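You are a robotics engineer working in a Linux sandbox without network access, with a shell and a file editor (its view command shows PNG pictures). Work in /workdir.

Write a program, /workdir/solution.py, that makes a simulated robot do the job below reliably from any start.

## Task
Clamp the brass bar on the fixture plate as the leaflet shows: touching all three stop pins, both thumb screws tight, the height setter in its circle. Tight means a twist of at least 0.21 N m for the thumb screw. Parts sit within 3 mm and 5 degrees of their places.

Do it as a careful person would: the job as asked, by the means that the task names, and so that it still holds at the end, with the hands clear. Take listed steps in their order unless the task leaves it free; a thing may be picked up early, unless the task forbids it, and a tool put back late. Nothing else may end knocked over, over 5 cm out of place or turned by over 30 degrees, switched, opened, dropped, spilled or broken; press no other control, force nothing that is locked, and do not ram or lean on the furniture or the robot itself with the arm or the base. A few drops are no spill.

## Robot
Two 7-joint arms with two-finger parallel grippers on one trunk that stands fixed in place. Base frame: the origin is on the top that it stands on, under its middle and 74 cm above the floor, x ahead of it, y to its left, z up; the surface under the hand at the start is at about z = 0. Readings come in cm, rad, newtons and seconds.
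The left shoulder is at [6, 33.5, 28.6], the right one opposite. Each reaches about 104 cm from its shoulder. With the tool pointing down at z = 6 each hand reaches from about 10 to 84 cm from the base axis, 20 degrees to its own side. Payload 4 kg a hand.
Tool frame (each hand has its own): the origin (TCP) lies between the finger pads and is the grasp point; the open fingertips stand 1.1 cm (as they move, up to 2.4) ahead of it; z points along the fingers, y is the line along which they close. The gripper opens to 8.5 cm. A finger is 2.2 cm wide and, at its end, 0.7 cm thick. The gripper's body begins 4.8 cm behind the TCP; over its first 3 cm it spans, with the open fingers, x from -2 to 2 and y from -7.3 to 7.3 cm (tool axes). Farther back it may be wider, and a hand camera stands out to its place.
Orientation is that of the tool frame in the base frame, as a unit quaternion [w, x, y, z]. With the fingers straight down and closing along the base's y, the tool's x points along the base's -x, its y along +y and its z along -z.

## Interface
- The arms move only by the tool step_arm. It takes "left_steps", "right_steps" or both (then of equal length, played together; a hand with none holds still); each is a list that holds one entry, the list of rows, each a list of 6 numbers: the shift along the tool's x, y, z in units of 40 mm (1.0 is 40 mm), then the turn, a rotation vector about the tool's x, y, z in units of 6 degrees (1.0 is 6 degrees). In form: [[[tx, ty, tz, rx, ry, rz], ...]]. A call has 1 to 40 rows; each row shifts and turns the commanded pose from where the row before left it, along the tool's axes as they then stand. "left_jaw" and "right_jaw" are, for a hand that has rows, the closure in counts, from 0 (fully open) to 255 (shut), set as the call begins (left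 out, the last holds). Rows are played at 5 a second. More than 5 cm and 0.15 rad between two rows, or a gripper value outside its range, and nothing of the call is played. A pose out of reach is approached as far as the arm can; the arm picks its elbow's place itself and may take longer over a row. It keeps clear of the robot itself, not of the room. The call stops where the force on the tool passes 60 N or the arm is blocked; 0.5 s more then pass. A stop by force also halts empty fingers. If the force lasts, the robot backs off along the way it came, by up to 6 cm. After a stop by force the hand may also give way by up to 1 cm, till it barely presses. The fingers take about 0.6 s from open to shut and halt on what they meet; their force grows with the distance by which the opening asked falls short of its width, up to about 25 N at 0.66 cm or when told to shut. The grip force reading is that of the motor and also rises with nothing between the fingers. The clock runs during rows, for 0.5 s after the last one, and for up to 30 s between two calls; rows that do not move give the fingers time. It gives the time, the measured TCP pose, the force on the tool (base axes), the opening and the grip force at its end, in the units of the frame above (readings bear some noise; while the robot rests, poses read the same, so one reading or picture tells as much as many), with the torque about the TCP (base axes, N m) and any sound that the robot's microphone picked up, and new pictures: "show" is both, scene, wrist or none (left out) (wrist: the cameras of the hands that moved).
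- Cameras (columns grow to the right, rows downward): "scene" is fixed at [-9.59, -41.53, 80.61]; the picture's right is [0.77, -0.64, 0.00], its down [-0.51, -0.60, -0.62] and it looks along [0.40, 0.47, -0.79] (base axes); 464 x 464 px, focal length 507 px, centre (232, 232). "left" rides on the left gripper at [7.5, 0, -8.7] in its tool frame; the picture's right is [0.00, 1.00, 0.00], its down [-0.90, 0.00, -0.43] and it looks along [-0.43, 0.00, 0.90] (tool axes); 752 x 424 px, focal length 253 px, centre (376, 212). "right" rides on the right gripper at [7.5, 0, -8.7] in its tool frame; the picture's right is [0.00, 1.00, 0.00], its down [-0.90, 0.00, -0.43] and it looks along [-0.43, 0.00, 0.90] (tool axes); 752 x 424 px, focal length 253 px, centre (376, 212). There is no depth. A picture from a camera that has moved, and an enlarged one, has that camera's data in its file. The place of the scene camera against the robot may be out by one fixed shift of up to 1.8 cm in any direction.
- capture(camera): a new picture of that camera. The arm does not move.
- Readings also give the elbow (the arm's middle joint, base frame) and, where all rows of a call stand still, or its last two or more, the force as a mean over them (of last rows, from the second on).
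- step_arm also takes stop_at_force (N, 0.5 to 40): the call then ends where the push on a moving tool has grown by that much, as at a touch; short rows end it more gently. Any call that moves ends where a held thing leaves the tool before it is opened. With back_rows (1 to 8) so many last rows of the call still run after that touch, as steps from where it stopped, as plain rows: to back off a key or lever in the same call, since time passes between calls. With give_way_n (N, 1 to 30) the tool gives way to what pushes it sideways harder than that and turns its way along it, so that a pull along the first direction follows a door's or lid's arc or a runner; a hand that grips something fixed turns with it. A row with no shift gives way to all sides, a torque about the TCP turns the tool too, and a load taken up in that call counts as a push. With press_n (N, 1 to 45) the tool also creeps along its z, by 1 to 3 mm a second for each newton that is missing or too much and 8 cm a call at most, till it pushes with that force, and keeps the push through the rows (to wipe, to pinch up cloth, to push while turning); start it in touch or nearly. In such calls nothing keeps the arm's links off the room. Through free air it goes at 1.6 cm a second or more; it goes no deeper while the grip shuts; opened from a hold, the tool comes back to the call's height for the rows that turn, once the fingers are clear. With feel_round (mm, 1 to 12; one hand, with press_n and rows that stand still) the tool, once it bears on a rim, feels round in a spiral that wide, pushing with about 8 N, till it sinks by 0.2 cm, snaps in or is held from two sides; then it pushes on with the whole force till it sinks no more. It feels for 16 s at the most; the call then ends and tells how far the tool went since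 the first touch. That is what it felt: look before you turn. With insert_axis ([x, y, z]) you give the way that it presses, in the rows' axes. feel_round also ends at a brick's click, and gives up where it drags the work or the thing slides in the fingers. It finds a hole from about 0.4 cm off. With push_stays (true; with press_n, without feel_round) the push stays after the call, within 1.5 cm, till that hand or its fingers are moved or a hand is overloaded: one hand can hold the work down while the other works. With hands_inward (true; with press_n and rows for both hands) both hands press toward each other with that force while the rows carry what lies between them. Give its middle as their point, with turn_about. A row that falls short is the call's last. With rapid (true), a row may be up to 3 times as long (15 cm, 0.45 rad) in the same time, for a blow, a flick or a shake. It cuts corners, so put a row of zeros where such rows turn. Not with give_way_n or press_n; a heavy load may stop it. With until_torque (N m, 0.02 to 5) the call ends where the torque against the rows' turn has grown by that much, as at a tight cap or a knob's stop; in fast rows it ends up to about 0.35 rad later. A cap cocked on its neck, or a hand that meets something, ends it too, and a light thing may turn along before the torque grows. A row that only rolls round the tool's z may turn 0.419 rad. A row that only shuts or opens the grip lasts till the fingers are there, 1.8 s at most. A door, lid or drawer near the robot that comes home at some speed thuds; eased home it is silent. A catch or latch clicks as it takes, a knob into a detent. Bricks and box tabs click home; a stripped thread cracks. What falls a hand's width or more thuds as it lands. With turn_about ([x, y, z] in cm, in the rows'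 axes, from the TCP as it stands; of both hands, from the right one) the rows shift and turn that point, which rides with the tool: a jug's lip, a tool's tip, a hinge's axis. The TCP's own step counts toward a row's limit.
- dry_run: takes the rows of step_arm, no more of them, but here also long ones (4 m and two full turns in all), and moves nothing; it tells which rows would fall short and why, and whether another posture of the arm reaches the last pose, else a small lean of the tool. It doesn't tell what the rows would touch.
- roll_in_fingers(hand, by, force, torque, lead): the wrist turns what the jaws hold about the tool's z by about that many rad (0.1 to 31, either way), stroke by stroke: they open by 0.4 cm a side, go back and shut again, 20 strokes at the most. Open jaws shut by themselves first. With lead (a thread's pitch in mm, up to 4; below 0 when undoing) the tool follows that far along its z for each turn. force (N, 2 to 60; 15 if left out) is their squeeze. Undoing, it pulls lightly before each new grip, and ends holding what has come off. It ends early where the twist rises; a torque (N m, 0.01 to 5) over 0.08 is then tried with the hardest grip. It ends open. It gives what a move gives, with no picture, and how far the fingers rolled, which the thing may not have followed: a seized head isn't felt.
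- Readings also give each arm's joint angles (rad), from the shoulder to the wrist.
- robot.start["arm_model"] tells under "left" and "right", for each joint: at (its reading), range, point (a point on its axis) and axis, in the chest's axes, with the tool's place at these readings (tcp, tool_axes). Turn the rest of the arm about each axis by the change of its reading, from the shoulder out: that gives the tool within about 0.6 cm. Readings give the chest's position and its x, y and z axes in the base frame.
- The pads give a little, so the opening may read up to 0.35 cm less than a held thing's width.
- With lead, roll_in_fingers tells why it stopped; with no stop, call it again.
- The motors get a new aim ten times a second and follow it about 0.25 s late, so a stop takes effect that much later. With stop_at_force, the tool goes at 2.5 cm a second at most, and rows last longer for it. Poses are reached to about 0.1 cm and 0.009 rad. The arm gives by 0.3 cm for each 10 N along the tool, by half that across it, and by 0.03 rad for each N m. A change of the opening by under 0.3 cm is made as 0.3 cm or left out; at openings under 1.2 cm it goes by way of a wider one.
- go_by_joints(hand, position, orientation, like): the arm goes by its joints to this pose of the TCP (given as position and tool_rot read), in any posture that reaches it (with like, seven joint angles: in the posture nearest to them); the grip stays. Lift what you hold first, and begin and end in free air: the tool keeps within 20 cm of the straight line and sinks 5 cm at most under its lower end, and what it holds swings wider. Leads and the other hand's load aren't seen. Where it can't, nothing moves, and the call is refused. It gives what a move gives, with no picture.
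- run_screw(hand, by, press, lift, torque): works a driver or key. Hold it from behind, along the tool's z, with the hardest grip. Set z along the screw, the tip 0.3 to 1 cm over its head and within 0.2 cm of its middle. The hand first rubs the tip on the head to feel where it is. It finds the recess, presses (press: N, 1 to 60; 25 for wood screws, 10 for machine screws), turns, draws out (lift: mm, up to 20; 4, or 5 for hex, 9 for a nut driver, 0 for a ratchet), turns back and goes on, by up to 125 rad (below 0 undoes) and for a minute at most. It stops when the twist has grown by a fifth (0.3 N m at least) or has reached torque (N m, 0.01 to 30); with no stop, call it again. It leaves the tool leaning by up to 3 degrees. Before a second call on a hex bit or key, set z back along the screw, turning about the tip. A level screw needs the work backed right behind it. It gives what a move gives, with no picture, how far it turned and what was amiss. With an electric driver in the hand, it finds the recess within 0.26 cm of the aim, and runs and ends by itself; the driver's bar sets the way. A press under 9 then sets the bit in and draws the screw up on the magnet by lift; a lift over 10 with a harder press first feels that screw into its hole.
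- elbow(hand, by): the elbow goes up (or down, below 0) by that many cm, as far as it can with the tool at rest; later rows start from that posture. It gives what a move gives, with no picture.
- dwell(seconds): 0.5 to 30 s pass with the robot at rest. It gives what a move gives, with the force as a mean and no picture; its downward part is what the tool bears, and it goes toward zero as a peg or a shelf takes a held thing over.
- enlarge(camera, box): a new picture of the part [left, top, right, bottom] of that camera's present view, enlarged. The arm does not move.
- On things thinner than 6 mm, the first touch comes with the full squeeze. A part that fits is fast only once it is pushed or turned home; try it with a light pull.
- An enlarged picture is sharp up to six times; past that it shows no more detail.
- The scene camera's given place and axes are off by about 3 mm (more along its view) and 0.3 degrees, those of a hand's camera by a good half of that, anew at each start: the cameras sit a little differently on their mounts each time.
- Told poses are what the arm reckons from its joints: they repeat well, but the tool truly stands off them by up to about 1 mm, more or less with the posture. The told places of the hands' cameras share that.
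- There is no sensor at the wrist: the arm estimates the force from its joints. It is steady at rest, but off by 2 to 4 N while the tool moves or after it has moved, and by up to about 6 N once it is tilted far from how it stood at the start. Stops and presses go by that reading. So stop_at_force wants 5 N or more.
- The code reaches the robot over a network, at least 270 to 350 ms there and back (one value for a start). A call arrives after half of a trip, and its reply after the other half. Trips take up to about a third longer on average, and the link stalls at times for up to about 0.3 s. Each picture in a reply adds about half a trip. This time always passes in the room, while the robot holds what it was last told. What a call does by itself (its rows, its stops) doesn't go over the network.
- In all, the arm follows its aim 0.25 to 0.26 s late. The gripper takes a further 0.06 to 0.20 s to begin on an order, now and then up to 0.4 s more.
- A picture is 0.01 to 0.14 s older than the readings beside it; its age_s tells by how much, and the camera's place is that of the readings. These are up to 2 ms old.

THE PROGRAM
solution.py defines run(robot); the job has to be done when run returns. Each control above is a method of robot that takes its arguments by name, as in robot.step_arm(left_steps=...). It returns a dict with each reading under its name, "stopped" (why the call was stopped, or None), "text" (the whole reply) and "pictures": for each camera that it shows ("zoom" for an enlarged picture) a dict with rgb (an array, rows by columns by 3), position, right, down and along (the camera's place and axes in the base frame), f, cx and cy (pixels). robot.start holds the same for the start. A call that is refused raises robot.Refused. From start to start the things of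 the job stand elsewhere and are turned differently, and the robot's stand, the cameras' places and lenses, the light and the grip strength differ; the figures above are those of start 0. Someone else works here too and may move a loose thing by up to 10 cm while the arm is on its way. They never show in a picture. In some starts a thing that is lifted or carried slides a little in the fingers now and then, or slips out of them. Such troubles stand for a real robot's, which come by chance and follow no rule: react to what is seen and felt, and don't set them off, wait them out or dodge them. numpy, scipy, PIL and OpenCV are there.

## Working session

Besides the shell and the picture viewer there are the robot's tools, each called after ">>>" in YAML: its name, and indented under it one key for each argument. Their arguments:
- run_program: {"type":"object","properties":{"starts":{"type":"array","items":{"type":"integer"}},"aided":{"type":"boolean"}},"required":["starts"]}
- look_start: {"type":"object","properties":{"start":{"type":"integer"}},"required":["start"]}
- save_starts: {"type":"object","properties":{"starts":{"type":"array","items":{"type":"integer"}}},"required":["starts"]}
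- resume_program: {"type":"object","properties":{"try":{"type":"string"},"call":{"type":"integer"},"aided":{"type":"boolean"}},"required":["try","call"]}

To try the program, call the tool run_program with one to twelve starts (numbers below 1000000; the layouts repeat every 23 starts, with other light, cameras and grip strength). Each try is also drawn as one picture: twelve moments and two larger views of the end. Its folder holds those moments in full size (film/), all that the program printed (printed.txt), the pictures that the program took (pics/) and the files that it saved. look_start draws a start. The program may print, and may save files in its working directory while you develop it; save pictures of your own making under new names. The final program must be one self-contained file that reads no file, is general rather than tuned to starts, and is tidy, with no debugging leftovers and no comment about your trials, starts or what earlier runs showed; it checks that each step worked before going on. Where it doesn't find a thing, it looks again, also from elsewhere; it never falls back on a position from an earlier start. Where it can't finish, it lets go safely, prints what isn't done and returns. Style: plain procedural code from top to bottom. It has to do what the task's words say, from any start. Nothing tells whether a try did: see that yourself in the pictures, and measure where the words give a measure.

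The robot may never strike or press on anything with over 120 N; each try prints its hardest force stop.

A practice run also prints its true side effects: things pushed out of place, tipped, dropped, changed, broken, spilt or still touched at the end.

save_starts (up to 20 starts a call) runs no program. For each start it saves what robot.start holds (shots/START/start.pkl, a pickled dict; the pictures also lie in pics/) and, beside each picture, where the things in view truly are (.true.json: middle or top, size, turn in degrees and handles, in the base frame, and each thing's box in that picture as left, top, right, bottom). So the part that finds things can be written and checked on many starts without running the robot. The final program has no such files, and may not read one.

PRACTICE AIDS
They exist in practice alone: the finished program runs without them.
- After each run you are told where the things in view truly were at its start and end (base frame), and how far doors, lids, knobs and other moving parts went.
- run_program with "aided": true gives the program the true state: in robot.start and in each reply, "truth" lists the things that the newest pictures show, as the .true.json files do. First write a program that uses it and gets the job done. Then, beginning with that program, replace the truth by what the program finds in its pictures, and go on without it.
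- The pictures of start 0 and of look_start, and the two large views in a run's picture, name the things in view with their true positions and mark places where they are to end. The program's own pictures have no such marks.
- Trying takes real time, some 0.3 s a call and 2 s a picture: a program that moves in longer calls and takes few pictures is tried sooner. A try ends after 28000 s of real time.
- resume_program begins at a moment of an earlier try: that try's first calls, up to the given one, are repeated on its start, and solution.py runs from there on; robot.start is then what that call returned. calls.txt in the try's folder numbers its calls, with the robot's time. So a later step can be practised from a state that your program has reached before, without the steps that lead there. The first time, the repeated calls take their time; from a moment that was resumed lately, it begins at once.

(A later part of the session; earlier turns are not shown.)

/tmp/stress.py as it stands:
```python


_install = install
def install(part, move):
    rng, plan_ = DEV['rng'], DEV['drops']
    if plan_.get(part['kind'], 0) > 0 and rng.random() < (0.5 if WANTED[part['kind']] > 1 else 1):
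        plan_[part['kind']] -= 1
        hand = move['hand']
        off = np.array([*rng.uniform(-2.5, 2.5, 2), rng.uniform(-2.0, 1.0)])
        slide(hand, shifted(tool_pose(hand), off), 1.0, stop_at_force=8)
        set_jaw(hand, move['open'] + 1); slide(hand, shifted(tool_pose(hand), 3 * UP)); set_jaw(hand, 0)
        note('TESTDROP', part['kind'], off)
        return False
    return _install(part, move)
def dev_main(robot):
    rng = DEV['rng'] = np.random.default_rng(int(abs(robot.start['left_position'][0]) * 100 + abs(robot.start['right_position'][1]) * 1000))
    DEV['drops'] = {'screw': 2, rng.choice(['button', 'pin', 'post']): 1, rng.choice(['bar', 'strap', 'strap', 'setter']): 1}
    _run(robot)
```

```bash
cd /workdir && cat src/80_clamp.py src/90_run.py; cat tools/dev.py; cat build.sh
```

```text
# ---------------------------------------------------------------- the thumb screws

def twist(hand, screw, angle, torque, force=15):
    """Turn the knob between the fingers; tells whether its twist rose to the torque."""
    if not command('roll_in_fingers', hand=hand, by=angle, force=force, torque=torque, lead=np.sign(angle) * PITCH):
        return False
    screw['turned'] = screw.get('turned', 0) + np.sign(angle) * abs(S['now'].get('fingers rolled', 0))
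    note('twist', angle, torque, S['now'].get('fingers rolled'), tool_pose(hand))
    return 'twist' in (S['now']['stopped'] or '')


def run_down(hand, screw):
    """Turn a screw till it bears on its strap; a stop long before that is tried again."""
    stops = 0
    for _ in range(6):
        stops += twist(hand, screw, 13, SNUG)
        if stops == 3 or (stops and screw.get('turned', 0) > 0.7 * FULL_RUN):
            return True
    return False


def tighten(hand, screw):
    """Give a screw a hard last stroke, then test that it holds the torque."""
    for _ in range(4):
        twist(hand, screw, 0.6, 2 * TIGHT, 60)
        if twist(hand, screw, 0.4, TIGHT):
            return True
    return False


def loosen(hand, screw):
    return not twist(hand, screw, -3, 3 * TIGHT, 60)


def work_knob(screw, action):
    """Bring the fingers round a screw's knob, do the action and draw back; tells whether it worked."""
    knob = screw['pose'][:3, 3] + 1.7 * UP
    hand = move_over((tip_ahead(WIDTH['screw']) * UP, knob), HOVER * UP, WIDTH['screw'] + 1.2)
    if hand is None:
        return False
    shift = sighted_shift([close_view(hand, [knob], 4.0)], fitted('strap', screw['pose']))
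    worked = slide(hand, shifted(tool_pose(hand), shift - HOVER * UP), 0.4, stop_at_force=10) and action(hand, screw)
    slide(hand, shifted(tool_pose(hand), HOVER * UP), 1.2)
    if worked:
        screw['pose'] = shifted(screw['home'], -THREAD_RUN * UP)
    return worked


def refit(screw):
    """Set a screw in afresh that turns without taking its thread; tells whether both screws then sit."""
    screw.update(home=None, turned=0)
    return fit_all(['screw'])


def clamp(bar):
    """Tighten both screws evenly with the bar against its pins; gives what is not done."""
    S['avoided'], touching = [], True
    for _ in range(4):
        screws = [part for part in S['parts'] if part['kind'] == 'screw']
        for screw in screws if not touching else []:
            work_knob(screw, loosen)
        push_home(bar)
        snug = [work_knob(screw, run_down) for screw in screws]
        tight = [all(snug) and work_knob(screw, tighten) for screw in screws]
        touching = touches_pins(bar)
        idle = [screw for screw, seated in zip(screws, snug) if not seated and screw.get('turned', 0) > 2 * FULL_RUN]
        if (touching and all(tight)) or (idle and not refit(idle[0])):
            break
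    faults = {'the thumb screws are not both tight': not all(tight), 'the bar is not against all pins': not touching}
    return [fault for fault, found in faults.items() if found]
# ---------------------------------------------------------------- the job

def do_job():
    """Work through the leaflet; gives what is not done."""
    if not survey():
        return ['the fixture plate was not found']
    faults = ['the thumb screws are not tightened']
    for kinds in (SINKS, ['bar'], ['strap'], ['screw'], ['setter']):
        if not fit_all(kinds):
            break
        if 'bar' in kinds:
            push_home(fitted('bar', S['plate']))
        if 'screw' in kinds:
            faults = clamp(fitted('bar', S['plate']))
    unfitted = [kind for kind, goal in goals() if not part_at(goal)]
    return [f'{unfitted.count(kind)} x {kind} not fitted' for kind in dict.fromkeys(unfitted)] + faults


def run(robot):
    unseen = [box(frame([70, 0, 0]), (25, 45, 24)), box(frame([72, 0, 100]), (10, 200, 100)),
              box(frame([0, -62, 100]), (200, 10, 100))]
    S.update(robot=robot, now=robot.start, parts=[], held=None, doubted=[], avoided=[], white={},
             shift={hand: 0 * UP for hand in SIDE},
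             mount={hand: nominal_mount() for hand in SIDE}, fixed={'unseen': unseen},
             bench=(np.array([0, -48.0]), np.array([62, 50.0])))
    try:
        undone = do_job()
    except (robot.Refused, ArithmeticError, LookupError, ValueError) as error:
        note('CRASH', traceback.format_exc())
        undone = [f'the job was broken off ({error})']
        if S['held'] is not None:
            lay_down(S['holder'])
            S['held'] = None
    for hand in SIDE:
        swing_to(hand, rest_pose(hand))
    print('Not done: ' + '; '.join(undone) + '.' if undone else 'Done.')


# ================= dev only
import pickle, time, traceback, os
DEV = {'calls': 0, 'truth': {}, 'log': None, 'looks': []}
NAMES = {'rest button': 'button', 'stop pin': 'pin', 'heel post': 'post', 'brass bar': 'bar', 'clamp strap': 'strap', 'thumb screw': 'screw', 'height setter': 'setter'}
def _fmt(a):
    if isinstance(a, np.ndarray) and a.shape == (4, 4):
        tilt = np.degrees(np.arccos(np.clip(a[2, 2], -1, 1))); v = a[:3, 0] if abs(a[2, 2]) > .95 or a[2, 2] < -.45 else -a[:3, 2]
        return '(%.2f,%.2f,%.2f t%.0f y%.0f)' % (*a[:3, 3], tilt, np.degrees(heading(v)))
    if isinstance(a, np.ndarray): return '[' + ' '.join('%.2f' % v for v in a.ravel()) + ']'
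    if isinstance(a, (list, tuple)): return '[' + ' '.join(_fmt(x) for x in a) + ']'
    if isinstance(a, (float, np.floating)): return '%.2f' % a
    return str(a)
def note(*a):
    extra = ''
    if a[0] in ('inspect', 'seated', 'aim') and DEV.get('last'):
        c = [t for t in DEV['last'] if NAMES.get(t['name']) == a[1]]
        if c:
            t = min(c, key=lambda t: np.linalg.norm(np.array(t['centre']) - (a[-1][:3, 3] if a[0] == 'aim' else tool_pose(DEV['hand'])[:3, 3] * [1, 1, .5])))
            extra = ' TRUE %s t%d y%d' % (t['centre'], t['tilt'], t['yaw'])
    DEV['log'].write('%4d %6.1f %s%s\n' % (DEV['calls'], S['now']['time_s'], ' '.join(_fmt(x) for x in a), extra)); DEV['log'].flush()
    if a[0] == 'step':
        pickle.dump(_snap(), open('S_%d.pkl' % DEV['calls'], 'wb'))
def _snap():
    return pickle.loads(pickle.dumps({k: ({a: b for a, b in v.items() if a not in ('pictures', 'truth')} if k == 'now' else v) for k, v in S.items() if k != 'robot'}))
class _Robot:
    def __init__(self, robot): self.r = robot; self.start = robot.start; self.Refused = robot.Refused
    def __getattr__(self, name):
        def call(**k):
            DEV['calls'] += 1
            try: r = getattr(self.r, name)(**k)
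            except self.Refused as e:
                note('REFUSED', name, str(e)[:150]); raise
            if name in ('enlarge', 'capture'):
                DEV['last'] = r.get('truth'); DEV['hand'] = k['camera']
                pic = list(r['pictures'].values())[0]
                pickle.dump((DEV['calls'], k['camera'], {a: b for a, b in pic.items() if a != 'rgb'}, _snap(), r.get('truth')), DEV['lookfile']); DEV['lookfile'].flush()
            elif r['stopped']: note('  stopped', name, r['stopped'][:110])
            return r
        return call
_run = run
def run(robot):
    import threading
    dog = threading.Timer(3600, lambda: os._exit(3)); dog.daemon = True; dog.start()
    DEV['log'] = open('log.txt', 'w'); DEV['lookfile'] = open('looks.pkl', 'wb')
    try: (dev_main if 'dev_main' in globals() else _run)(_Robot(robot))
    except Exception:
        DEV['log'].write(traceback.format_exc()); print('CRASH', traceback.format_exc()[-300:])
    DEV['log'].write('cpu %.0f\n' % time.process_time()); DEV['log'].close()
def resume(robot, path, calls):
    S.update(pickle.load(open(path, 'rb'))); DEV['calls'] = calls
    if not robot.start.get('pictures') or len(robot.start['pictures']) < 3:
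        robot.start = dict(robot.start, pictures={h: dict(rgb=np.zeros((424, 752, 3), np.uint8), f=252.9, cx=376, cy=212) for h in SIDE})
    S['robot'] = robot
#!/bin/bash
# build.sh final | build.sh dev [extra.py]
cd /workdir
if [ "$1" = final ]; then cat src/*.py | grep -v '^ *note(' > solution.py; else cat src/*.py tools/dev.py $2 > solution.py; fi
python3 -m py_compile solution.py && wc -l solution.py
```

```bash
cd /workdir && cp -r src /tmp/src_v4 && ./build.sh dev /tmp/stress.py && cat src/20_motion.py src/60_plan.py
```

```text
2070 solution.py
# ---------------------------------------------------------------- moving

def command(name, **arguments):
    """Give the robot an order and keep its readings; tells whether it took the order."""
    try:
        S['now'] = getattr(S['robot'], name)(**arguments)
    except S['robot'].Refused:
        return False
    return True


def set_jaw(hand, width):
    """Open the fingers to this width; 0 shuts them with their full force."""
    counts = 255 if width == 0 else int(np.clip((8.51 - width) / 0.0335, 0, 255))
    command('step_arm', **{hand + '_steps': [[[0.0] * 6]], hand + '_jaw': counts})


def slide(hand, goal, step=2.0, **options):
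    """Move the tool straight to a pose; tells whether it got there."""
    start = tool_pose(hand)
    shift = goal[:3, 3] - start[:3, 3]
    rotation = Rotation.from_matrix(start[:3, :3].T @ goal[:3, :3]).as_rotvec()
    count = int(np.clip(np.ceil(max(np.linalg.norm(shift) / step, np.linalg.norm(rotation) / 0.08)), 1, 40))
    rows = [[*map(float, shift @ start[:3, :3] @ turn(rotation * i / count) / count / 4.0),
             *map(float, np.degrees(rotation) / count / 6.0)] for i in range(count)]
    command('step_arm', **{hand + '_steps': [rows]}, **options)
    return not S['now']['stopped'] and np.linalg.norm(tool_pose(hand)[:3, 3] - goal[:3, 3]) < 0.4


def rest_pose(hand):
    if hand == 'left':
        return frame([30, 50, 36], hand_axes(0))
    return frame([33, np.clip(S['bench'][0][1] + 9, -52, -39), 38], hand_axes(0))


def posture_at(hand, pose):
    return posture(hand, pose[None])[0][0]


def way_points(hand, start, goal, detours):
    """Postures that a swing may pass: raised ones, some over the open bench, and scattered ones."""
    between = np.array([start + f * (goal - start) for f in (0, 0.33, 0.5, 0.67, 1)])
    nodes = [posture_at(hand, rest_pose(hand))]
    for lift in (8, 18):
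        q, possible = posture(hand, shifted(forward(hand, between)[2], lift * UP), between)
        nodes += list(q[possible])
    for x, y in ((32, 14), (36, 34)):
        home = posture_at(hand, frame([x, y * SIDE[hand], 27], hand_axes(0)))
        nodes += [np.append(home[:6], spin) for spin in between[::2, 6]]
    if detours:
        q = np.linspace(start, goal, 400) + np.random.default_rng(0).normal(0, 0.3, (400, 7)) * [1, 1, 0, 1, 1, 1, 1]
        tools = forward(hand, q)[2]
        q = q[((q > JOINT_LOW) & (q < JOINT_HIGH)).all(1) & (np.abs(q[:, 5]) > 0.2)
              & (np.abs(tools[:, 2, 3] - 24) < 16) & (tools[:, 2, 2] < -0.3)]
        nodes += list(q[::len(q) // detours + 1])
    return nodes


def route(hand, start, goal, width, solids, load, detours=0):
    """Postures that lead from one posture to another by clear, direct swings, or None."""
    nodes = [start, goal] + way_points(hand, start, goal, detours)
    gaps = np.minimum(clearance(hand, np.array(nodes), width, solids, load), 1.5)

    def is_clear(a, b):
        q = np.linspace(nodes[a], nodes[b], int(np.abs(nodes[b] - nodes[a]).max() / 0.05) + 8)
        needed = min([1.5] + [gaps[i] - 0.15 for i in (a, b) if i < 2])
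        return clearance(hand, q, width, solids, load).min() >= needed

    queue, reached = [(0.0, [0])], set()
    while queue:
        queue.sort(reverse=True)
        cost, path = queue.pop()
        if path[-1] in reached or (len(path) > 1 and not is_clear(*path[-2:])):
            continue
        if path[-1] == 1:
            return [nodes[i] for i in path[1:]]
        reached.add(path[-1])
        queue += [(cost + 1.2 + np.abs(node - nodes[path[-1]]).max(), path + [i])
                  for i, node in enumerate(nodes) if i not in reached and (i == 1 or gaps[i] == 1.5)]
    return None if detours else route(hand, start, goal, width, solids, load, 45)


def hop(hand, node, halvings=4):
    """Swing straight to a posture, in halves if the swing is wide or refused; tells whether it got there."""
    poses = forward(hand, np.linspace(joints(hand), node, 15))[2]
    track = poses[:, :3, 3]
    astray = np.linalg.norm(track - np.linspace(track[0], track[-1], 15), axis=1).max()
    if astray < 16 and track[:, 2].min() > track[[0, -1], 2].min() - 2.5:
        x, y, z, w = map(float, Rotation.from_matrix(poses[-1, :3, :3]).as_quat())
        if command('go_by_joints', hand=hand, position=[*map(float, track[-1])],
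                   orientation=[w, x, y, z], like=[*map(float, node)]):
            return not S['now']['stopped'] and np.abs(joints(hand) - node).max() < 0.35
    return halvings > 0 and hop(hand, (joints(hand) + node) / 2, halvings - 1) and hop(hand, node, halvings - 1)


def back_off(hand, solids):
    """Draw the tool a little way back, in the direction that leaves it the most room."""
    tool = tool_pose(hand)
    inward = unit(np.array([35, 10 * SIDE[hand], 35]) - tool[:3, 3])
    poses = np.array([shifted(tool, 6 * way) for way in (UP, -tool[:3, 2], inward, unit(inward + UP))])
    q, possible = posture(hand, poses, joints(hand))
    gaps = np.where(possible, clearance(hand, q, opening(hand), solids, held_spheres()), -np.inf)
    note('back off', hand, gaps)
    if gaps.max() > 0:
        slide(hand, poses[gaps.argmax()], 1.0, stop_at_force=15)


def swing_to(hand, goal):
    """Bring the tool to a pose in free air, by the joints; tells whether it got there."""
    q, possible = posture(hand, goal[None])
    solids = bench_solids() + arm_solids(other(hand))
    for _ in range(3 * possible[0]):
        if np.abs(joints(hand) - q[0]).max() < 0.02:
            return True
        path = route(hand, joints(hand), q[0], opening(hand), solids, held_spheres())
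        if path is None:
            note('no route', hand, joints(hand), q[0])
            back_off(hand, solids)
        elif all(hop(hand, node) for node in path):
            return np.linalg.norm(tool_pose(hand)[:3, 3] - goal[:3, 3]) < 0.5
        elif S['now']['stopped']:
            return False
    return False


def go_to(hand, goal):
    """Swing one hand to a pose once the other one is out of the way."""
    idle = other(hand)
    if np.linalg.norm(tool_pose(idle)[:3, 3] - rest_pose(idle)[:3, 3]) > 2:
        swing_to(idle, rest_pose(idle))
    return swing_to(hand, goal)


# ---------------------------------------------------------------- choosing grasps

def floor_under(pose, solids):
    """The height of what a part at this pose rests on."""
    column = pose[:3, 3] - np.outer(np.arange(0, 5, 0.5), UP)
    return max([0.0] + [top_of(solid) for solid in solids
                        if top_of(solid) < pose[2, 3] + 0.2 and distance_to([solid], column).min() < 0])


def is_upright(pose):
    return pose[2, 2] > 0.9


def variants(kind, pose):
    """The poses, all with a level y axis, that a part's symmetry makes the same as this one."""
    if kind == 'strap':
        return [pose]
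    step = PI / 12 if kind in ROUND and abs(pose[2, 2]) > 0.9 else PI
    poses = [pose @ frame(0, turn(angle * UP)) for angle in np.arange(0, 2 * PI, step)]
    return poses + [item @ frame(0, turn([0, PI, 0])) for item in poses if kind == 'pin' and step == PI]


def pinches(kind, pose, floor, cramped):
    """Where fingers can close on a part: its pose, their lowest point, their line, the width, a cost."""
    found = []
    for variant in variants(kind, pose):
        across, on_end = variant[:3, 1], kind in ROUND and abs(pose[2, 2]) > 0.9
        places = [(carried(variant, [along, 0, 0]) if kind in FLAT else coloured_middle(kind, variant),
                   across, WIDTH[kind], 0.25 * rank) for rank, along in enumerate(HOLD_AT[kind])]
        if cramped and kind == 'screw' and not on_end:
            places.append((carried(variant, -0.3 * UP), across, 0.8, 0.3))
        elif cramped and kind in ROUND and not on_end:
            places.append((variant[:3, 3].copy(), variant[:3, 2], 2 * ROUND[kind][-1][2] + 0.3, 0.3))
        for low, line_of, width, cost in places:
            if on_end and is_upright(pose):
                low = carried(variant, HOLD_AT[kind][0] * UP)
            else:
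                low[2] = max(floor + 0.25, low[2] - 1.2)
            for skew in (0, 0.3, -0.3) if cramped and not on_end else (0,):
                for side in (1, -1) if kind == 'strap' or line_of is not across else (1,):
                    found.append((variant, low, heading(side * line_of) + skew,
                                  width + 1.5 * abs(skew), cost + 2 * abs(skew)))
    return found


def grasps(kind, pose, floor, cramped):
    """Ways to take a part. In a cramped place these include skewed, off-centre and rolled ones."""
    found = []
    for variant, low, line_of, width, cost in pinches(kind, pose, floor, cramped):
        rolls = (0, 0.15, -0.15) if cramped and 2 < width < 4 else (0,)
        for tilt, shift, roll in itertools.product(np.radians([0, 15, 30, 40, 50, 60, -15, -30, -40]),
                                                   (0, 0.7, -0.7) if cramped else (0,), rolls):
            ahead, lean = hand_axes(line_of + PI / 2)[:, 0], np.sin(tilt)
            axes = turn(roll * ahead) @ hand_axes(line_of + PI / 2, tilt)
            tip = (low + shift * ahead + 1.1 * lean * axes[:, 0]
                   + (1.1 * abs(lean) * (1 - abs(lean)) + abs(roll) * (width / 2 + 1)) * UP)
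            tool = frame(tip - tip_ahead(width) * axes[:, 2], axes)
            found.append({'pick': tool, 'grip': np.linalg.inv(tool) @ variant, 'width': width,
                          'open': width + (0.7 if cramped else PLAY), 'cramped': cramped,
                          'away': -HOVER * axes[:, 2] if cramped else HOVER * UP,
                          'merit': -cost - 0.7 * abs(shift) - 3 * abs(roll)})
    return found


def resting_arm(hand):
    return arm_solids(hand, posture_at(hand, rest_pose(hand)))


def avoid(hand, pose):
    """Keep later plans away from a tool pose that did not serve."""
    note('avoided', hand, pose)
    S['avoided'].append((hand, pose))


def merits(hand, tools, aways, width, solids, floor):
    """How good each tool pose is to come down to; minus infinity where that cannot be done."""
    solids = [solid for solid in solids if top_of(solid) > floor + 0.05] + resting_arm(other(hand))
    lowest, possible = posture(hand, tools)
    for change in [tools - pose for name, pose in S['avoided'] if name == hand]:
        possible &= (np.linalg.norm(change[:, :3, 3], axis=1) > 2.5) | (np.abs(change[:, :3, :3]).max((1, 2)) > 0.2)
    gaps = np.where(possible & (tools[:, 2, 2] < -0.46), 1.4, -np.inf)
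    for share in (0, 0.3, 0.6, 1):
        alive = np.flatnonzero(gaps > 0.15)
        if len(alive) == 0:
            break
        q, possible = posture(hand, shifted(tools, share * aways)[alive])
        possible &= np.abs(q - lowest[alive]).max(1) < 0.7
        gap = clearance(hand, q, width, solids, floor=floor) - 0.4 * share ** 2
        gaps[alive] = np.where(possible, np.minimum(gaps[alive], gap), -np.inf)
    strain = ramp(np.minimum(lowest - JOINT_LOW, JOINT_HIGH - lowest), 0.2, 0).sum(1)
    return np.where(gaps > 0.15, 3 * np.sqrt(np.abs(gaps)) + 2 * tools[:, 2, 2] ** 2 - 0.5 * strain, -np.inf)


def pick_options(kind, pose, solids, cramped=False):
    """For each hand and each way to hold a part, the best way to pick it up."""
    floor = floor_under(pose, solids)
    ways, options = grasps(kind, pose, floor, cramped), []
    for hand, width in itertools.product(SIDE, {way['open'] for way in ways}):
        group = [way for way in ways if way['open'] == width]
        tools, aways = (np.array([way[key] for way in group]) for key in ('pick', 'away'))
        change = shifted(tools, aways) - tool_pose(hand)
        travel = np.linalg.norm(change[:, :3, 3], axis=1) / 3 + 2 * np.linalg.norm(change[:, :3, :3], axis=(1, 2))
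        merit = merits(hand, tools, aways, width, solids, floor) - 0.5 * np.minimum(travel, 1) - 0.02 * travel
        options += [dict(way, hand=hand, merit=way['merit'] + gain)
                    for way, gain in zip(group, merit) if np.isfinite(gain)]
    best = {}
    for option in sorted(options, key=lambda item: -item['merit']):
        best.setdefault((option['hand'], *np.round(option['grip'][:3, 2:].ravel(), 2)), option)
    return list(best.values())[:12 if cramped else None]


def transfer(kind, picks, target, solids, final):
    """The best of the picks from which the part can be put down at a target, or None.

    A hand that fits a screw should not lean toward the other one, which has to watch from there.
    """
    poses = np.array(variants(kind, target))
    moves = []
    for hand in SIDE:
        usable = [pick for pick in picks if pick['hand'] == hand and (not final or suits(kind, pick['grip']))]
        if not usable:
            continue
        tools = np.concatenate([poses @ np.linalg.inv(pick['grip']) for pick in usable])
        if kind in ROUND and abs(target[2, 2]) < 0.9:
            tips = tools[:, 2, 3] + tip_ahead(WIDTH[kind]) * tools[:, 2, 2] - 1.1 * np.abs(tools[:, 2, 0])
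            tools[:, 2, 3] += np.clip(0.22 - tips, 0, 0.5)
        starts = np.repeat(posture(hand, np.array([pick['pick'] for pick in usable]))[0], len(poses), 0)
        merit = (merits(hand, tools, HOVER * UP, usable[0]['open'], solids, floor_under(target, solids))
                 + np.repeat([pick['merit'] for pick in usable], len(poses))
                 + 2 * final * tools[:, 2, 2] ** 2 - 0.05 * np.abs(posture(hand, tools)[0] - starts).max(1))
        merit -= 3 * (final and kind == 'screw') * ramp(SIDE[hand] * tools[:, 1, 2], 0.1, 0.7)
        i = merit.argmax()
        if np.isfinite(merit[i]):
            moves.append(dict(usable[i // len(poses)], place=tools[i], target=poses[i % len(poses)],
                              merit=merit[i], final=final))
    return max(moves, key=lambda move: move['merit'], default=None)


def suits(kind, grip):
    """Whether a part so held can be fitted: straight below the hand, a screw also toward the camera."""
    return grip[2, 2] < -0.99 or (kind == 'screw' and grip[2, 2] < -0.6 and grip[0, 2] < 0)


def free_spots(kind, solids):
    """A few open places on the bench that both hands reach."""
    grid = map_grid((12, -40), (56, 40), CELL * 4)
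    points = np.dstack([grid, np.full(grid.shape[:2], 0.5)])
    room = distance_to(solids, points, 10.0)
    score = room - 0.04 * np.linalg.norm(grid - S['plate'][:2, 3], axis=2)
    for hand in SIDE:
        reach = np.linalg.norm(grid - shoulder(hand)[:2], axis=2)
        score -= 3 * ramp(reach, 31, 25) + 3 * ramp(reach, 62, 68)
    score[room < (7.0 if kind in ('bar', 'strap', 'screw') else 4.0)] = -np.inf
    return [grid[cell] for cell in peaks(score, 7 * CELL, -20, 7)]


def resting_poses(kind, spot, tilt):
    lying = kind in FLAT or np.sin(tilt) > 0.5
    return [resting_pose(kind, spot, 0, tilt, yaw) for yaw in np.arange(8 if lying else 1) * PI / 4]


def leads_on(kind, pose, goal, solids):
    """Whether a part at this pose can be fitted, or else be turned a quarter nearer to upright."""
    picks = pick_options(kind, pose, solids)
    if is_upright(pose) or (kind == 'screw' and pose[2, 2] > -0.9):
        return bool(transfer(kind, picks, goal, solids, True))
    return any(transfer(kind, picks, target, solids, False)
               for target in resting_poses(kind, pose[:2, 3], PI / 2 * (pose[2, 2] < -0.9)))


def staging(kind, picks, tilt, goal, solids):
    """A move that leaves a part at this tilt on an open place from where it can go on, or None."""
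    for spot in free_spots(kind, solids) if picks else []:
        moves = [transfer(kind, picks, target, solids, False) for target in resting_poses(kind, spot, tilt)]
        for move in sorted(filter(None, moves), key=lambda item: -item['merit']):
            if goal is None or leads_on(kind, move['target'], goal, solids):
                return move
    return None


def best_move(part, goal, solids):
    """The next move of a part: to its goal, else to an open place from where the goal is nearer.

    With no goal, it is only moved out of the way.
    """
    kind = part['kind']
    picks = pick_options(kind, part['pose'], solids)
    move = transfer(kind, picks, goal, solids, True) if picks and goal is not None else None
    present = np.arccos(np.clip(part['pose'][2, 2], -1, 1))
    for tilt in [angle for angle in np.radians(TILTS.get(kind, (0,))) if angle in (0, PI / 2)] + [present]:
        move = move or staging(kind, picks, tilt, goal, solids)
    return move or staging(kind, pick_options(kind, part['pose'], solids, True), present, goal, solids)


def hover_of(move):
    return shifted(move['pick'], move['away'])


def plan(part, goal, ignored=()):
    """The best move of a part for which the arm finds its way there and on, or None."""
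    solids = bench_solids([part, *ignored])
    for _ in range(8):
        move = best_move(part, goal, solids)
        if move is None:
            break
        hand = move['hand']
        room, load = solids + resting_arm(other(hand)), load_spheres(part['kind'], move['grip'])
        rest, pick, place = (posture_at(hand, pose) for pose in
                             (rest_pose(hand), hover_of(move), shifted(move['place'], HOVER * UP)))
        if not route(hand, pick, rest, move['open'], room, load):
            avoid(hand, move['pick'])
        elif not route(hand, pick, place, move['width'], room, load):
            avoid(hand, move['place'])
        else:
            return move
    return None


def next_move(kind, goal):
    """The part to move next for a step, and how: one of this kind, else one that is in the way."""
    loose = [part for part in S['parts'] if part['home'] is None]
    blocked = [part for part in loose if floor_under(part['pose'], S['fixed']['plate']) > 0]
    options = [(part, plan(part, goal if part['kind'] == kind else None)) for part in blocked]
    if not any(move for _, move in options):
        options = [(part, plan(part, goal)) for part in loose if part['kind'] == kind and not is_buried(part)]
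    options = [(part, move) for part, move in options if move]
    if options:
        return max(options, key=lambda item: item[1]['merit'] + 10 * item[1]['final'] - 10 * item[1]['cramped']
                   - 4 * max(item[0].get('moves', 0) - 2, 0))
    for part in [part for part in loose if part['kind'] == kind]:
        apart = [np.linalg.norm(item['pose'][:3, 3] - part['pose'][:3, 3]) for item in loose]
        near = [loose[i] for i in np.argsort(apart)[1:] if apart[i] < 22]
        for count in range(1, len(near) + 1):
            if plan(part, goal, near[:count]):
                for blocker in near[count - 1::-1]:
                    move = plan(blocker, None)
                    if move:
                        return blocker, move
                break
    return None, None


def is_buried(part):
    """Whether another part rests on this one."""
    solids = part_solids(part['kind'], part['pose'])
    return any(floor_under(item['pose'], solids) > 0 for item in S['parts'] if item is not part)


def goals():
    """The leaflet's steps up to the thumb screws: each part's kind and its pose on the plate."""
    steps = []
    for kind in SINKS:
        height = ROUND[kind][-1][2] - SINKS[kind]
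        steps += [(kind, frame(hole + height * UP)) for hole in holes_for(kind)]
    steps.append(('bar', S['plate'] @ frame([0, 0, 2.6], turn(PI / 2 * UP))))
    steps += [('strap', S['plate'] @ frame([0, 7.9 * s, 3.8], turn(s * PI / 2 * UP))) for s in (-1, 1)]
    steps += [('screw', S['plate'] @ frame([0, 7.6 * s, 4.0])) for s in (-1, 1)]
    return steps + [('setter', S['plate'] @ frame([0.05, 0.05, 4.2]))]
```

>>> run_program:
  starts: [82,83,84,85,86,87,88,89]
  aided: true

```text
start 82: the program ran to its end; ended at 1599 s after 613 calls; force stops 0; side effects: none; picture: runs/029_start82/film.png
truly, at the start (base frame, cm): rest button middle [40.6, -0.6, 1.1], turned -40.0 degrees; stop pin middle [17.2, 6.5, 1.8], turned -94.0 degrees; rest button middle [29.7, 30.9, 1.1], turned 136.0 degrees; stop pin middle [43.8, 3.8, 1.8], turned 66.0 degrees; rest button middle [16.6, 11.8, 1.1], turned 106.0 degrees; stop pin middle [44.7, 20.9, 1.8], turned 15.0 degrees; brass bar middle [47.8, -39.5, 0.6], turned 21.0 degrees; heel post middle [35.1, 9.2, 0.9], turned 30.0 degrees; clamp strap middle [11.8, -10.3, 0.6], turned 68.0 degrees; heel post middle [39.6, -9.7, 2.1], turned -81.0 degrees; clamp strap middle [22.8, -48.2, 0.6], turned -164.0 degrees; height setter middle [38.2, -28.3, 1.0], turned 40.0 degrees; thumb screw middle [22.5, -25.2, 1.6], turned 125.0 degrees; thumb screw middle [5.6, -21.1, 1.6], turned 138.0 degrees; clamping leaflet middle [57.7, -6.9, 13.3], turned -89.0 degrees
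truly, at the end (base frame, cm): stop pin middle [29.2, -9.0, 2.3], turned -82.0 degrees; stop pin middle [29.2, -3.0, 2.3], turned 96.0 degrees; stop pin middle [24.5, -0.4, 2.3], turned -75.0 degrees; brass bar middle [26.1, -5.9, 3.6], turned 90.0 degrees; heel post middle [26.0, 5.0, 2.9], turned 34.0 degrees; clamp strap middle [26.1, -13.9, 4.8], turned -90.0 degrees; heel post middle [26.0, -17.0, 2.9], turned 102.0 degrees; clamp strap middle [26.0, 2.0, 4.8], turned 90.0 degrees; height setter middle [38.2, -28.3, 1.0], turned 40.0 degrees; thumb screw middle [26.0, -13.6, 5.0], turned 66.0 degrees; thumb screw middle [28.3, 3.5, 5.1], turned -104.0 degrees; speed knob middle [34.5, 53.5, 0.9], turned -90.0 degrees; cover middle [24.0, 56.5, 0.8], turned -90.0 degrees; fan middle [34.5, 62.0, 1.4], turned -90.0 degrees
Not done: 1 x screw not fitted; 1 x setter not fitted; the thumb screws are not tightened.

start 83: the program ran to its end; ended at 1873 s after 669 calls; force stops 0; side effects: none; picture: runs/029_start83/film.png
truly, at the start (base frame, cm): rest button middle [43.9, -10.6, 1.1], turned -36.0 degrees; stop pin middle [26.4, -4.6, 1.8], turned 10.0 degrees; rest button middle [41.5, -8.0, 0.8], turned 88.0 degrees; stop pin middle [8.8, -9.2, 1.8], turned -123.0 degrees; rest button middle [8.3, 2.9, 1.1], turned 118.0 degrees; stop pin middle [45.5, -17.7, 1.8], turned -164.0 degrees; brass bar middle [31.0, -44.8, 0.6], turned 82.0 degrees; heel post middle [41.4, -16.7, 2.1], turned -5.0 degrees; clamp strap middle [18.1, -16.6, 0.6], turned -76.0 degrees; heel post middle [45.6, -4.8, 2.1], turned -94.0 degrees; height setter middle [25.7, -58.9, 1.0], turned -68.0 degrees; thumb screw middle [34.1, -63.0, 1.6],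 turned -20.0 degrees; thumb screw middle [41.2, -36.2, 1.6], turned -126.0 degrees; clamping leaflet middle [58.7, -25.4, 13.3], turned -90.0 degrees
truly, at the end (base frame, cm): stop pin middle [34.2, -24.0, 2.3], turned 22.0 degrees; stop pin middle [29.5, -15.4, 2.3], turned 99.0 degrees; stop pin middle [34.2, -18.0, 2.3], turned -118.0 degrees; brass bar middle [31.1, -20.9, 3.6], turned 90.0 degrees; heel post middle [31.0, -32.0, 2.9], turned 11.0 degrees; clamp strap middle [31.0, -28.9, 4.8], turned -90.0 degrees; heel post middle [31.0, -10.0, 2.9], turned -124.0 degrees; clamp strap middle [31.0, -13.1, 4.8], turned 91.0 degrees; height setter middle [32.7, -21.7, 5.2], turned 21.0 degrees; thumb screw middle [31.0, -13.4, 4.5], turned -2.0 degrees; thumb screw middle [31.0, -28.6, 4.5], turned -152.0 degrees; fan middle [39.5, 47.0, 1.4], turned -90.0 degrees; cover middle [29.0, 41.5, 0.8], turned -90.0 degrees; speed knob middle [39.5, 38.5, 0.9], turned -90.0 degrees; controller leaflet middle [58.4, 65.0, 13.3], turned -90.0 degrees
Not done: 1 x setter not fitted.

start 84: the program ran to its end; ended at 1493 s after 543 calls; force stops 0; side effects: none; picture: runs/029_start84/film.png
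truly, at the start (base frame, cm): rest button middle [45.1, 4.3, 1.1], turned -67.0 degrees; stop pin middle [23.6, 20.1, 1.8], turned 113.0 degrees; rest button middle [13.3, 6.7, 1.1], turned 142.0 degrees; stop pin middle [38.7, -0.9, 1.8], turned -57.0 degrees; rest button middle [47.3, -21.9, 1.1], turned -136.0 degrees; stop pin middle [48.6, -8.7, 1.8], turned 40.0 degrees; brass bar middle [27.6, -35.5, 0.6], turned 87.0 degrees; heel post middle [60.2, 6.7, 2.1], turned -153.0 degrees; clamp strap middle [12.9, -22.6, 0.6], turned 56.0 degrees; heel post middle [42.8, 29.1, 2.1], turned -164.0 degrees; clamp strap middle [13.3, -40.1, 0.6], turned -97.0 degrees; height setter middle [39.1, -28.0, 1.0], turned 21.0 degrees; thumb screw middle [38.7, -34.6, 1.6], turned -30.0 degrees; thumb screw middle [37.3, -54.3, 1.6], turned 18.0 degrees; clamping leaflet middle [61.4, -18.0, 13.3], turned -90.0 degrees
truly, at the end (base frame, cm): stop pin middle [29.5, -5.3, 2.3], turned 23.0 degrees; rest button middle [31.0, -14.5, 1.9], turned 62.0 degrees; stop pin middle [34.2, -14.0, 2.3], turned -45.0 degrees; stop pin middle [34.1, -8.0, 2.3], turned 101.0 degrees; brass bar middle [31.1, -10.9, 3.6], turned 90.0 degrees; heel post middle [31.0, -22.0, 2.9], turned 132.0 degrees; clamp strap middle [31.0, -18.9, 4.8], turned -91.0 degrees; heel post middle [31.0, 0.0, 2.9], turned -156.0 degrees; clamp strap middle [31.1, -3.1, 4.8], turned 92.0 degrees; height setter middle [31.0, -10.9, 5.2], turned 22.0 degrees; thumb screw middle [31.0, -18.6, 4.5], turned 10.0 degrees; thumb screw middle [31.0, -3.4, 4.5], turned 14.0 degrees; cover middle [29.0, 51.5, 0.8], turned -90.0 degrees; speed knob middle [39.5, 48.5, 0.9], turned -90.0 degrees; fan middle [39.5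, 57.0, 1.4], turned -90.0 degrees
Done.

start 85: the program ran to its end; ended at 1741 s after 575 calls; force stops 0; side effects: none; picture: runs/029_start85/film.png
truly, at the start (base frame, cm): rest button middle [23.3, 11.5, 1.1], turned 36.0 degrees; stop pin middle [14.9, 11.9, 1.8], turned 70.0 degrees; rest button middle [41.2, 41.3, 1.1], turned 119.0 degrees; stop pin middle [44.5, 2.4, 1.8], turned -17.0 degrees; rest button middle [44.2, -13.8, 1.1], turned 72.0 degrees; brass bar middle [11.8, -5.8, 0.6], turned -3.0 degrees; heel post middle [43.7, 29.5, 2.1], turned -95.0 degrees; clamp strap middle [28.0, -43.1, 0.6], turned 172.0 degrees; heel post middle [42.8, -12.1, 0.9], turned -93.0 degrees; clamp strap middle [15.8, -28.7, 0.6], turned -176.0 degrees; height setter middle [25.4, -24.8, 1.0], turned -55.0 degrees; thumb screw middle [41.9, -22.9, 1.6], turned -107.0 degrees; thumb screw middle [53.2, -29.4, 1.6], turned 40.0 degrees; clamping leaflet middle [59.7, 5.8, 13.3], turned -89.0 degrees
truly, at the end (base frame, cm): stop pin middle [34.1, -4.0, 2.3], turned 89.0 degrees; stop pin middle [34.2, 2.0, 2.3], turned 45.0 degrees; stop pin middle [29.5, 4.7, 2.3], turned -158.0 degrees; brass bar middle [31.1, -0.9, 3.6], turned 90.0 degrees; clamp strap middle [30.9, -8.9, 4.8], turned -90.0 degrees; heel post middle [31.0, -12.0, 2.9], turned 163.0 degrees; clamp strap middle [31.1, 6.9, 4.8], turned 90.0 degrees; height setter middle [31.1, -0.9, 5.2], turned 5.0 degrees; thumb screw middle [31.0, -8.6, 4.5], turned -27.0 degrees; thumb screw middle [31.0, 6.6, 4.5], turned -17.0 degrees; speed knob middle [39.5, 58.5, 0.9], turned -90.0 degrees; cover middle [29.0, 61.5, 0.8], turned -90.0 degrees; fan middle [39.5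, 67.0, 1.4], turned -90.0 degrees
Done.

start 86: the program ran to its end; ended at 2176 s after 726 calls; force stops 0; side effects: none; picture: runs/029_start86/film.png
truly, at the start (base frame, cm): rest button middle [41.1, 15.2, 1.1], turned 44.0 degrees; stop pin middle [34.5, 52.4, 1.8], turned 90.0 degrees; rest button middle [34.0, 21.5, 0.7], turned -95.0 degrees; stop pin middle [40.9, 25.5, 1.8], turned -40.0 degrees; rest button middle [38.2, 30.3, 1.1], turned -170.0 degrees; stop pin middle [22.8, 52.6, 1.8], turned -26.0 degrees; brass bar middle [26.2, -27.5, 0.6], turned -67.0 degrees; heel post middle [36.3, 11.9, 2.1], turned 63.0 degrees; clamp strap middle [38.6, 3.5, 0.6], turned 74.0 degrees; clamp strap middle [44.4, -26.1, 0.6], turned 51.0 degrees; height setter middle [21.6, -6.6, 1.0], turned 178.0 degrees; thumb screw middle [7.7, -21.3, 1.6], turned 82.0 degrees; thumb screw middle [15.6, -16.4, 1.6], turned -112.0 degrees; clamping leaflet middle [54.9, 16.9, 13.3], turned -89.0 degrees
truly, at the end (base frame, cm): rest button middle [27.3, 17.2, 1.9], turned 43.0 degrees; stop pin middle [29.2, 11.0, 2.3], turned -68.0 degrees; stop pin middle [29.2, 17.0, 2.3], turned -146.0 degrees; stop pin middle [24.5, 19.7, 2.3], turned 87.0 degrees; brass bar middle [26.1, 14.1, 3.6], turned -90.0 degrees; heel post middle [26.0, 25.0, 2.9], turned 87.0 degrees; clamp strap middle [26.0, 6.0, 4.8], turned -91.0 degrees; heel post middle [26.0, 3.0, 2.9], turned 133.0 degrees; clamp strap middle [26.0, 21.9, 4.8], turned 91.0 degrees; height setter middle [26.1, 14.1, 5.2], turned 133.0 degrees; thumb screw middle [26.0, 6.4, 4.5], turned -14.0 degrees; thumb screw middle [26.0, 21.6, 4.5], turned 25.0 degrees; speed knob middle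 [34.5, 73.5, 0.9], turned -90.0 degrees; cover middle [24.0, 76.5, 0.8], turned -90.0 degrees
Done.

start 87: the program ran to its end; ended at 1640 s after 568 calls; force stops 0; side effects: none; picture: runs/029_start87/film.png
truly, at the start (base frame, cm): rest button middle [41.8, 24.5, 1.1], turned 9.0 degrees; stop pin middle [42.9, -3.4, 1.8], turned -69.0 degrees; rest button middle [13.5, 14.3, 0.8], turned 109.0 degrees; stop pin middle [39.7, 10.1, 1.8], turned -70.0 degrees; rest button middle [13.7, -16.3, 1.1], turned -171.0 degrees; stop pin middle [16.4, -2.2, 1.8], turned 50.0 degrees; brass bar middle [18.5, -25.8, 0.6], turned 149.0 degrees; heel post middle [33.3, 27.8, 2.1], turned 165.0 degrees; clamp strap middle [30.6, -24.9, 0.6], turned 13.0 degrees; heel post middle [39.3, -8.1, 2.1], turned 124.0 degrees; clamp strap middle [49.5, -29.7, 0.6], turned -4.0 degrees; height setter middle [51.6, -37.0, 1.0], turned -165.0 degrees; thumb screw middle [38.3, -15.8, 1.6], turned -32.0 degrees; thumb screw middle [17.7, -34.9, 1.6], turned -133.0 degrees; clamping leaflet middle [56.5, -5.0, 13.3], turned -86.0 degrees
truly, at the end (base frame, cm): stop pin middle [29.1, -3.0, 2.3], turned 8.0 degrees; stop pin middle [24.5, -0.4, 2.3], turned -163.0 degrees; stop pin middle [29.2, -9.0, 2.3], turned 47.0 degrees; brass bar middle [26.1, -5.9, 3.6], turned -90.0 degrees; heel post middle [26.0, -17.0, 2.9], turned 150.0 degrees; clamp strap middle [26.0, -13.9, 4.8], turned -90.0 degrees; heel post middle [26.0, 5.0, 2.9], turned 168.0 degrees; clamp strap middle [26.1, 1.9, 4.8], turned 90.0 degrees; height setter middle [26.1, -5.9, 5.2], turned -165.0 degrees; thumb screw middle [26.0, -13.6, 4.5], turned 10.0 degrees; thumb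 screw middle [26.0, 1.6, 4.5], turned 175.0 degrees; speed knob middle [34.5, 53.5, 0.9], turned -90.0 degrees; cover middle [24.0, 56.5, 0.8], turned -90.0 degrees; fan middle [34.5, 62.0, 1.4], turned -90.0 degrees
Done.

start 88: the program ran to its end; ended at 1564 s after 577 calls; force stops 0; side effects: none; picture: runs/029_start88/film.png
truly, at the start (base frame, cm): rest button middle [37.2, -3.0, 1.1], turned 146.0 degrees; stop pin middle [18.6, -5.6, 1.8], turned 69.0 degrees; rest button middle [40.3, 5.2, 1.1], turned 43.0 degrees; stop pin middle [37.2, -10.8, 1.8], turned 173.0 degrees; stop pin middle [9.9, -7.9, 1.8], turned 99.0 degrees; brass bar middle [37.0, -27.0, 0.6], turned -141.0 degrees; heel post middle [13.5, 27.3, 2.1], turned -12.0 degrees; clamp strap middle [52.4, -42.8, 0.6], turned 27.0 degrees; heel post middle [18.0, 31.5, 2.1], turned 153.0 degrees; clamp strap middle [12.9, -23.5, 0.6], turned 125.0 degrees; height setter middle [55.1, -32.7, 1.0], turned -75.0 degrees; thumb screw middle [18.0, -35.0, 1.6], turned -70.0 degrees; thumb screw middle [22.9, -25.3, 1.6], turned 161.0 degrees; clamping leaflet middle [55.8, -2.4, 13.3], turned -97.0 degrees
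truly, at the end (base frame, cm): stop pin middle [24.5, -0.4, 2.3], turned 144.0 degrees; stop pin middle [29.2, -3.0, 2.3], turned -173.0 degrees; stop pin middle [29.2, -9.0, 2.3], turned 129.0 degrees; brass bar middle [26.1, -5.9, 3.6], turned -90.0 degrees; heel post middle [26.0, 5.0, 2.9], turned 77.0 degrees; clamp strap middle [26.0, -13.9, 4.8], turned -90.0 degrees; heel post middle [26.0, -17.0, 2.9], turned -61.0 degrees; clamp strap middle [26.0, 1.8, 4.8], turned 90.0 degrees; height setter middle [55.1, -32.7, 1.0], turned -75.0 degrees; thumb screw middle [28.2, 0.9, 5.1], turned 47.0 degrees; thumb screw middle [26.0, -13.6, 5.0], turned 97.0 degrees; speed knob middle [34.5, 53.5, 0.9], turned -90.0 degrees; cover middle [24.0, 56.5, 0.8], turned -90.0 degrees; fan middle [34.5, 62.0, 1.4], turned -90.0 degrees
Not done: 1 x screw not fitted; 1 x setter not fitted; the thumb screws are not tightened.

start 89: the program ran to its end; ended at 1120 s after 464 calls; force stops 0; side effects: none; picture: runs/029_start89/film.png
truly, at the start (base frame, cm): stop pin middle [19.0, 41.4, 1.8], turned 89.0 degrees; stop pin middle [24.1, 25.5, 1.8], turned -138.0 degrees; rest button middle [44.6, 11.6, 1.1], turned 120.0 degrees; stop pin middle [29.6, 42.4, 1.8], turned -99.0 degrees; brass bar middle [22.6, -11.6, 0.6], turned -88.0 degrees; heel post middle [43.5, 16.6, 2.1], turned -55.0 degrees; clamp strap middle [44.4, -7.6, 0.6], turned -77.0 degrees; heel post middle [46.9, 40.2, 2.1], turned -168.0 degrees; clamp strap middle [53.5, -19.4, 0.6], turned -169.0 degrees; height setter middle [19.5, -24.5, 1.0], turned 61.0 degrees; thumb screw middle [49.8, -29.0, 1.6], turned 115.0 degrees; thumb screw middle [14.1, 6.7, 1.6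], turned 36.0 degrees; clamping leaflet middle [61.8, 5.6, 13.3], turned -88.0 degrees; speed knob middle [39.5, 68.5, 0.9], turned -90.0 degrees
truly, at the end (base frame, cm): stop pin middle [29.5, 14.6, 2.3], turned 59.0 degrees; stop pin middle [34.1, 12.0, 2.3], turned -102.0 degrees; stop pin middle [34.2, 6.0, 2.3], turned -86.0 degrees; brass bar middle [31.1, 9.1, 3.6], turned -90.0 degrees; heel post middle [31.0, 20.0, 2.9], turned -39.0 degrees; clamp strap middle [33.1, -0.2, 2.6], turned -33.0 degrees; heel post middle [31.0, -2.0, 2.9], turned 177.0 degrees; clamp strap middle [31.0, 1.0, 4.8], turned -90.0 degrees; height setter middle [19.5, -24.5, 1.0], turned 61.0 degrees; thumb screw middle [49.8, -29.0, 1.6], turned 115.0 degrees; thumb screw middle [14.1, 6.7, 1.6], turned 36.0 degrees; speed knob middle [39.5, 68.5, 0.9], turned -90.0 degrees; cover middle [29.0, 71.5, 0.8], turned -90.0 degrees; fan middle [39.5, 77.0, 1.4], turned -90.0 degrees
Not done: 1 x strap not fitted; 2 x screw not fitted; 1 x setter not fitted; the thumb screws are not tightened.
```

```bash
cd /workdir; for s in 82 88; do echo == $s; grep -n "TESTDROP" runs/029_start$s/log.txt; L=$(grep -n "TESTDROP" runs/029_start$s/log.txt | tail -1 | cut -d: -f1); tail -n +$L runs/029_start$s/log.txt | cut -c1-230 | grep -v "shift\|lower" | head -45; done
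```

```text
== 82
100: 204  485.2 TESTDROP post [-1.93 2.21 0.92]
277: 543 1238.4 TESTDROP screw [2.43 1.87 -1.06]
 543 1238.4 TESTDROP screw [2.43 1.87 -1.06]
 543 1238.4 forget screw (40.31,-7.40,1.55 t90 y-89)
 543 1238.4 look round [28.64 2.62 0.00]
 547 1248.2 tries screw [[(22.68,-16.69,3.13 t76 y-85) 0.08] [(22.59,-8.10,3.55 t90 y82) 0.06] [(28.28,1.55,5.05 t180 y-180) 0.06] [(28.93,-7.14,3.13 t76 y-116) 0.07] [(26.00,-13.50,4.98 t0 y0) 0.39]]
 547 1248.2 look again screw 1
 547 1248.2 forget screw (22.68,-16.69,3.13 t76 y-85)
 547 1248.2 look round [22.68 -16.69 0.00]
 551 1287.2 tries screw [[(27.44,3.44,3.13 t76 y96) 0.08] [(26.01,-13.64,4.98 t0 y0) 0.39] [(25.19,-16.86,3.55 t90 y105) 0.07]]
 551 1287.2 look again screw 2
 551 1287.2 forget screw (27.44,3.44,3.13 t76 y96)
 551 1287.2 look round [27.44 3.44 0.00]
 555 1326.2 tries screw [[(21.35,-16.66,3.13 t76 y-112) 0.07] [(25.44,0.66,3.55 t90 y-179) 0.07] [(26.00,-13.58,4.98 t0 y0) 0.41]]
 563 1387.7 inspect screw (21.35,-16.66,3.13 t76 y-112) 2 [[(21.31,-16.56,3.13 t76 y-112) 0.00] [(22.28,-14.41,5.05 t180 y180) 0.00] [(25.50,-14.59,5.05 t180 y180) 0.01]] TRUE [26.0, -13.6, 5.0] t0 y66
 563 1387.7 forget screw (21.35,-16.66,3.13 t76 y-112)
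 563 1387.7 look round [21.35 -16.66 0.00]
 567 1398.0 tries screw [[(26.05,-13.68,4.98 t0 y0) 0.31]]
 567 1398.0 avoided left (21.10,-17.26,4.88 t165 y68)
 567 1398.0 look again screw 3
 598 1518.6 tries screw [[(-10.29,-47.52,1.13 t76 y90) 0.09] [(26.00,-13.59,4.98 t0 y0) 0.43] [(-9.95,-47.54,1.13 t76 y93) 0.07] [(-10.65,-47.66,1.13 t76 y94) 0.12] [(-10.77,-47.59,1.13 t76 y93) 0.13] [(-10.64,-47.62,1.13 t76 y93)
 598 1518.6 no route right [0.14 0.34 0.06 1.57 0.17 1.64 -2.73] [-2.14 0.39 0.00 2.29 0.24 0.69 0.42]
 598 1518.6 back off right [3.00 3.00 3.00 3.00]
 606 1574.5 inspect screw (-10.64,-47.62,1.13 t76 y93) 2 [[(-10.76,-47.61,1.13 t76 y92) 0.00] [(-11.41,-47.74,1.55 t90 y105) 0.00] [(-12.87,-49.08,1.13 t76 y-127) 0.00]] TRUE [26.0, -13.6, 5.0] t0 y66
 606 1574.5 forget screw (-10.64,-47.62,1.13 t76 y93)
 606 1574.5 look round [-10.64 -47.62 0.00]
 610 1584.7 tries screw []
 610 1584.7 avoided right (-10.49,-50.28,3.08 t165 y-87)
cpu 305
== 88
185: 345  787.2 TESTDROP strap [1.53 -1.67 0.24]
243: 472 1108.2 TESTDROP screw [2.31 -0.65 -0.18]
 472 1108.2 TESTDROP screw [2.31 -0.65 -0.18]
 472 1108.2 forget screw (9.76,-2.80,1.55 t90 y-177)
 472 1108.2 look round [28.99 2.09 0.00]
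 476 1118.4 tries screw [[(25.80,-13.08,3.03 t76 y20) 0.06] [(28.86,-7.12,3.03 t76 y-125) 0.07] [(28.07,-15.01,3.03 t76 y-105) 0.06] [(26.04,-13.60,4.93 t0 y-0) 0.36]]
 476 1118.4 look again screw 1
 476 1118.4 forget screw (28.86,-7.12,3.03 t76 y-125)
 476 1118.4 look round [28.86 -7.12 0.00]
 480 1156.8 tries screw [[(26.01,-13.60,4.93 t0 y-0) 0.25]]
 511 1272.2 tries screw [[(26.01,-13.56,4.93 t0 y-0) 0.43]]
 511 1272.2 look again screw 2
 543 1400.2 tries screw [[(25.98,-13.57,4.93 t0 y-0) 0.39]]
 543 1400.2 look again screw 3
 575 1520.9 tries screw [[(26.05,-13.56,4.93 t0 y-0) 0.42]]
cpu 257
```

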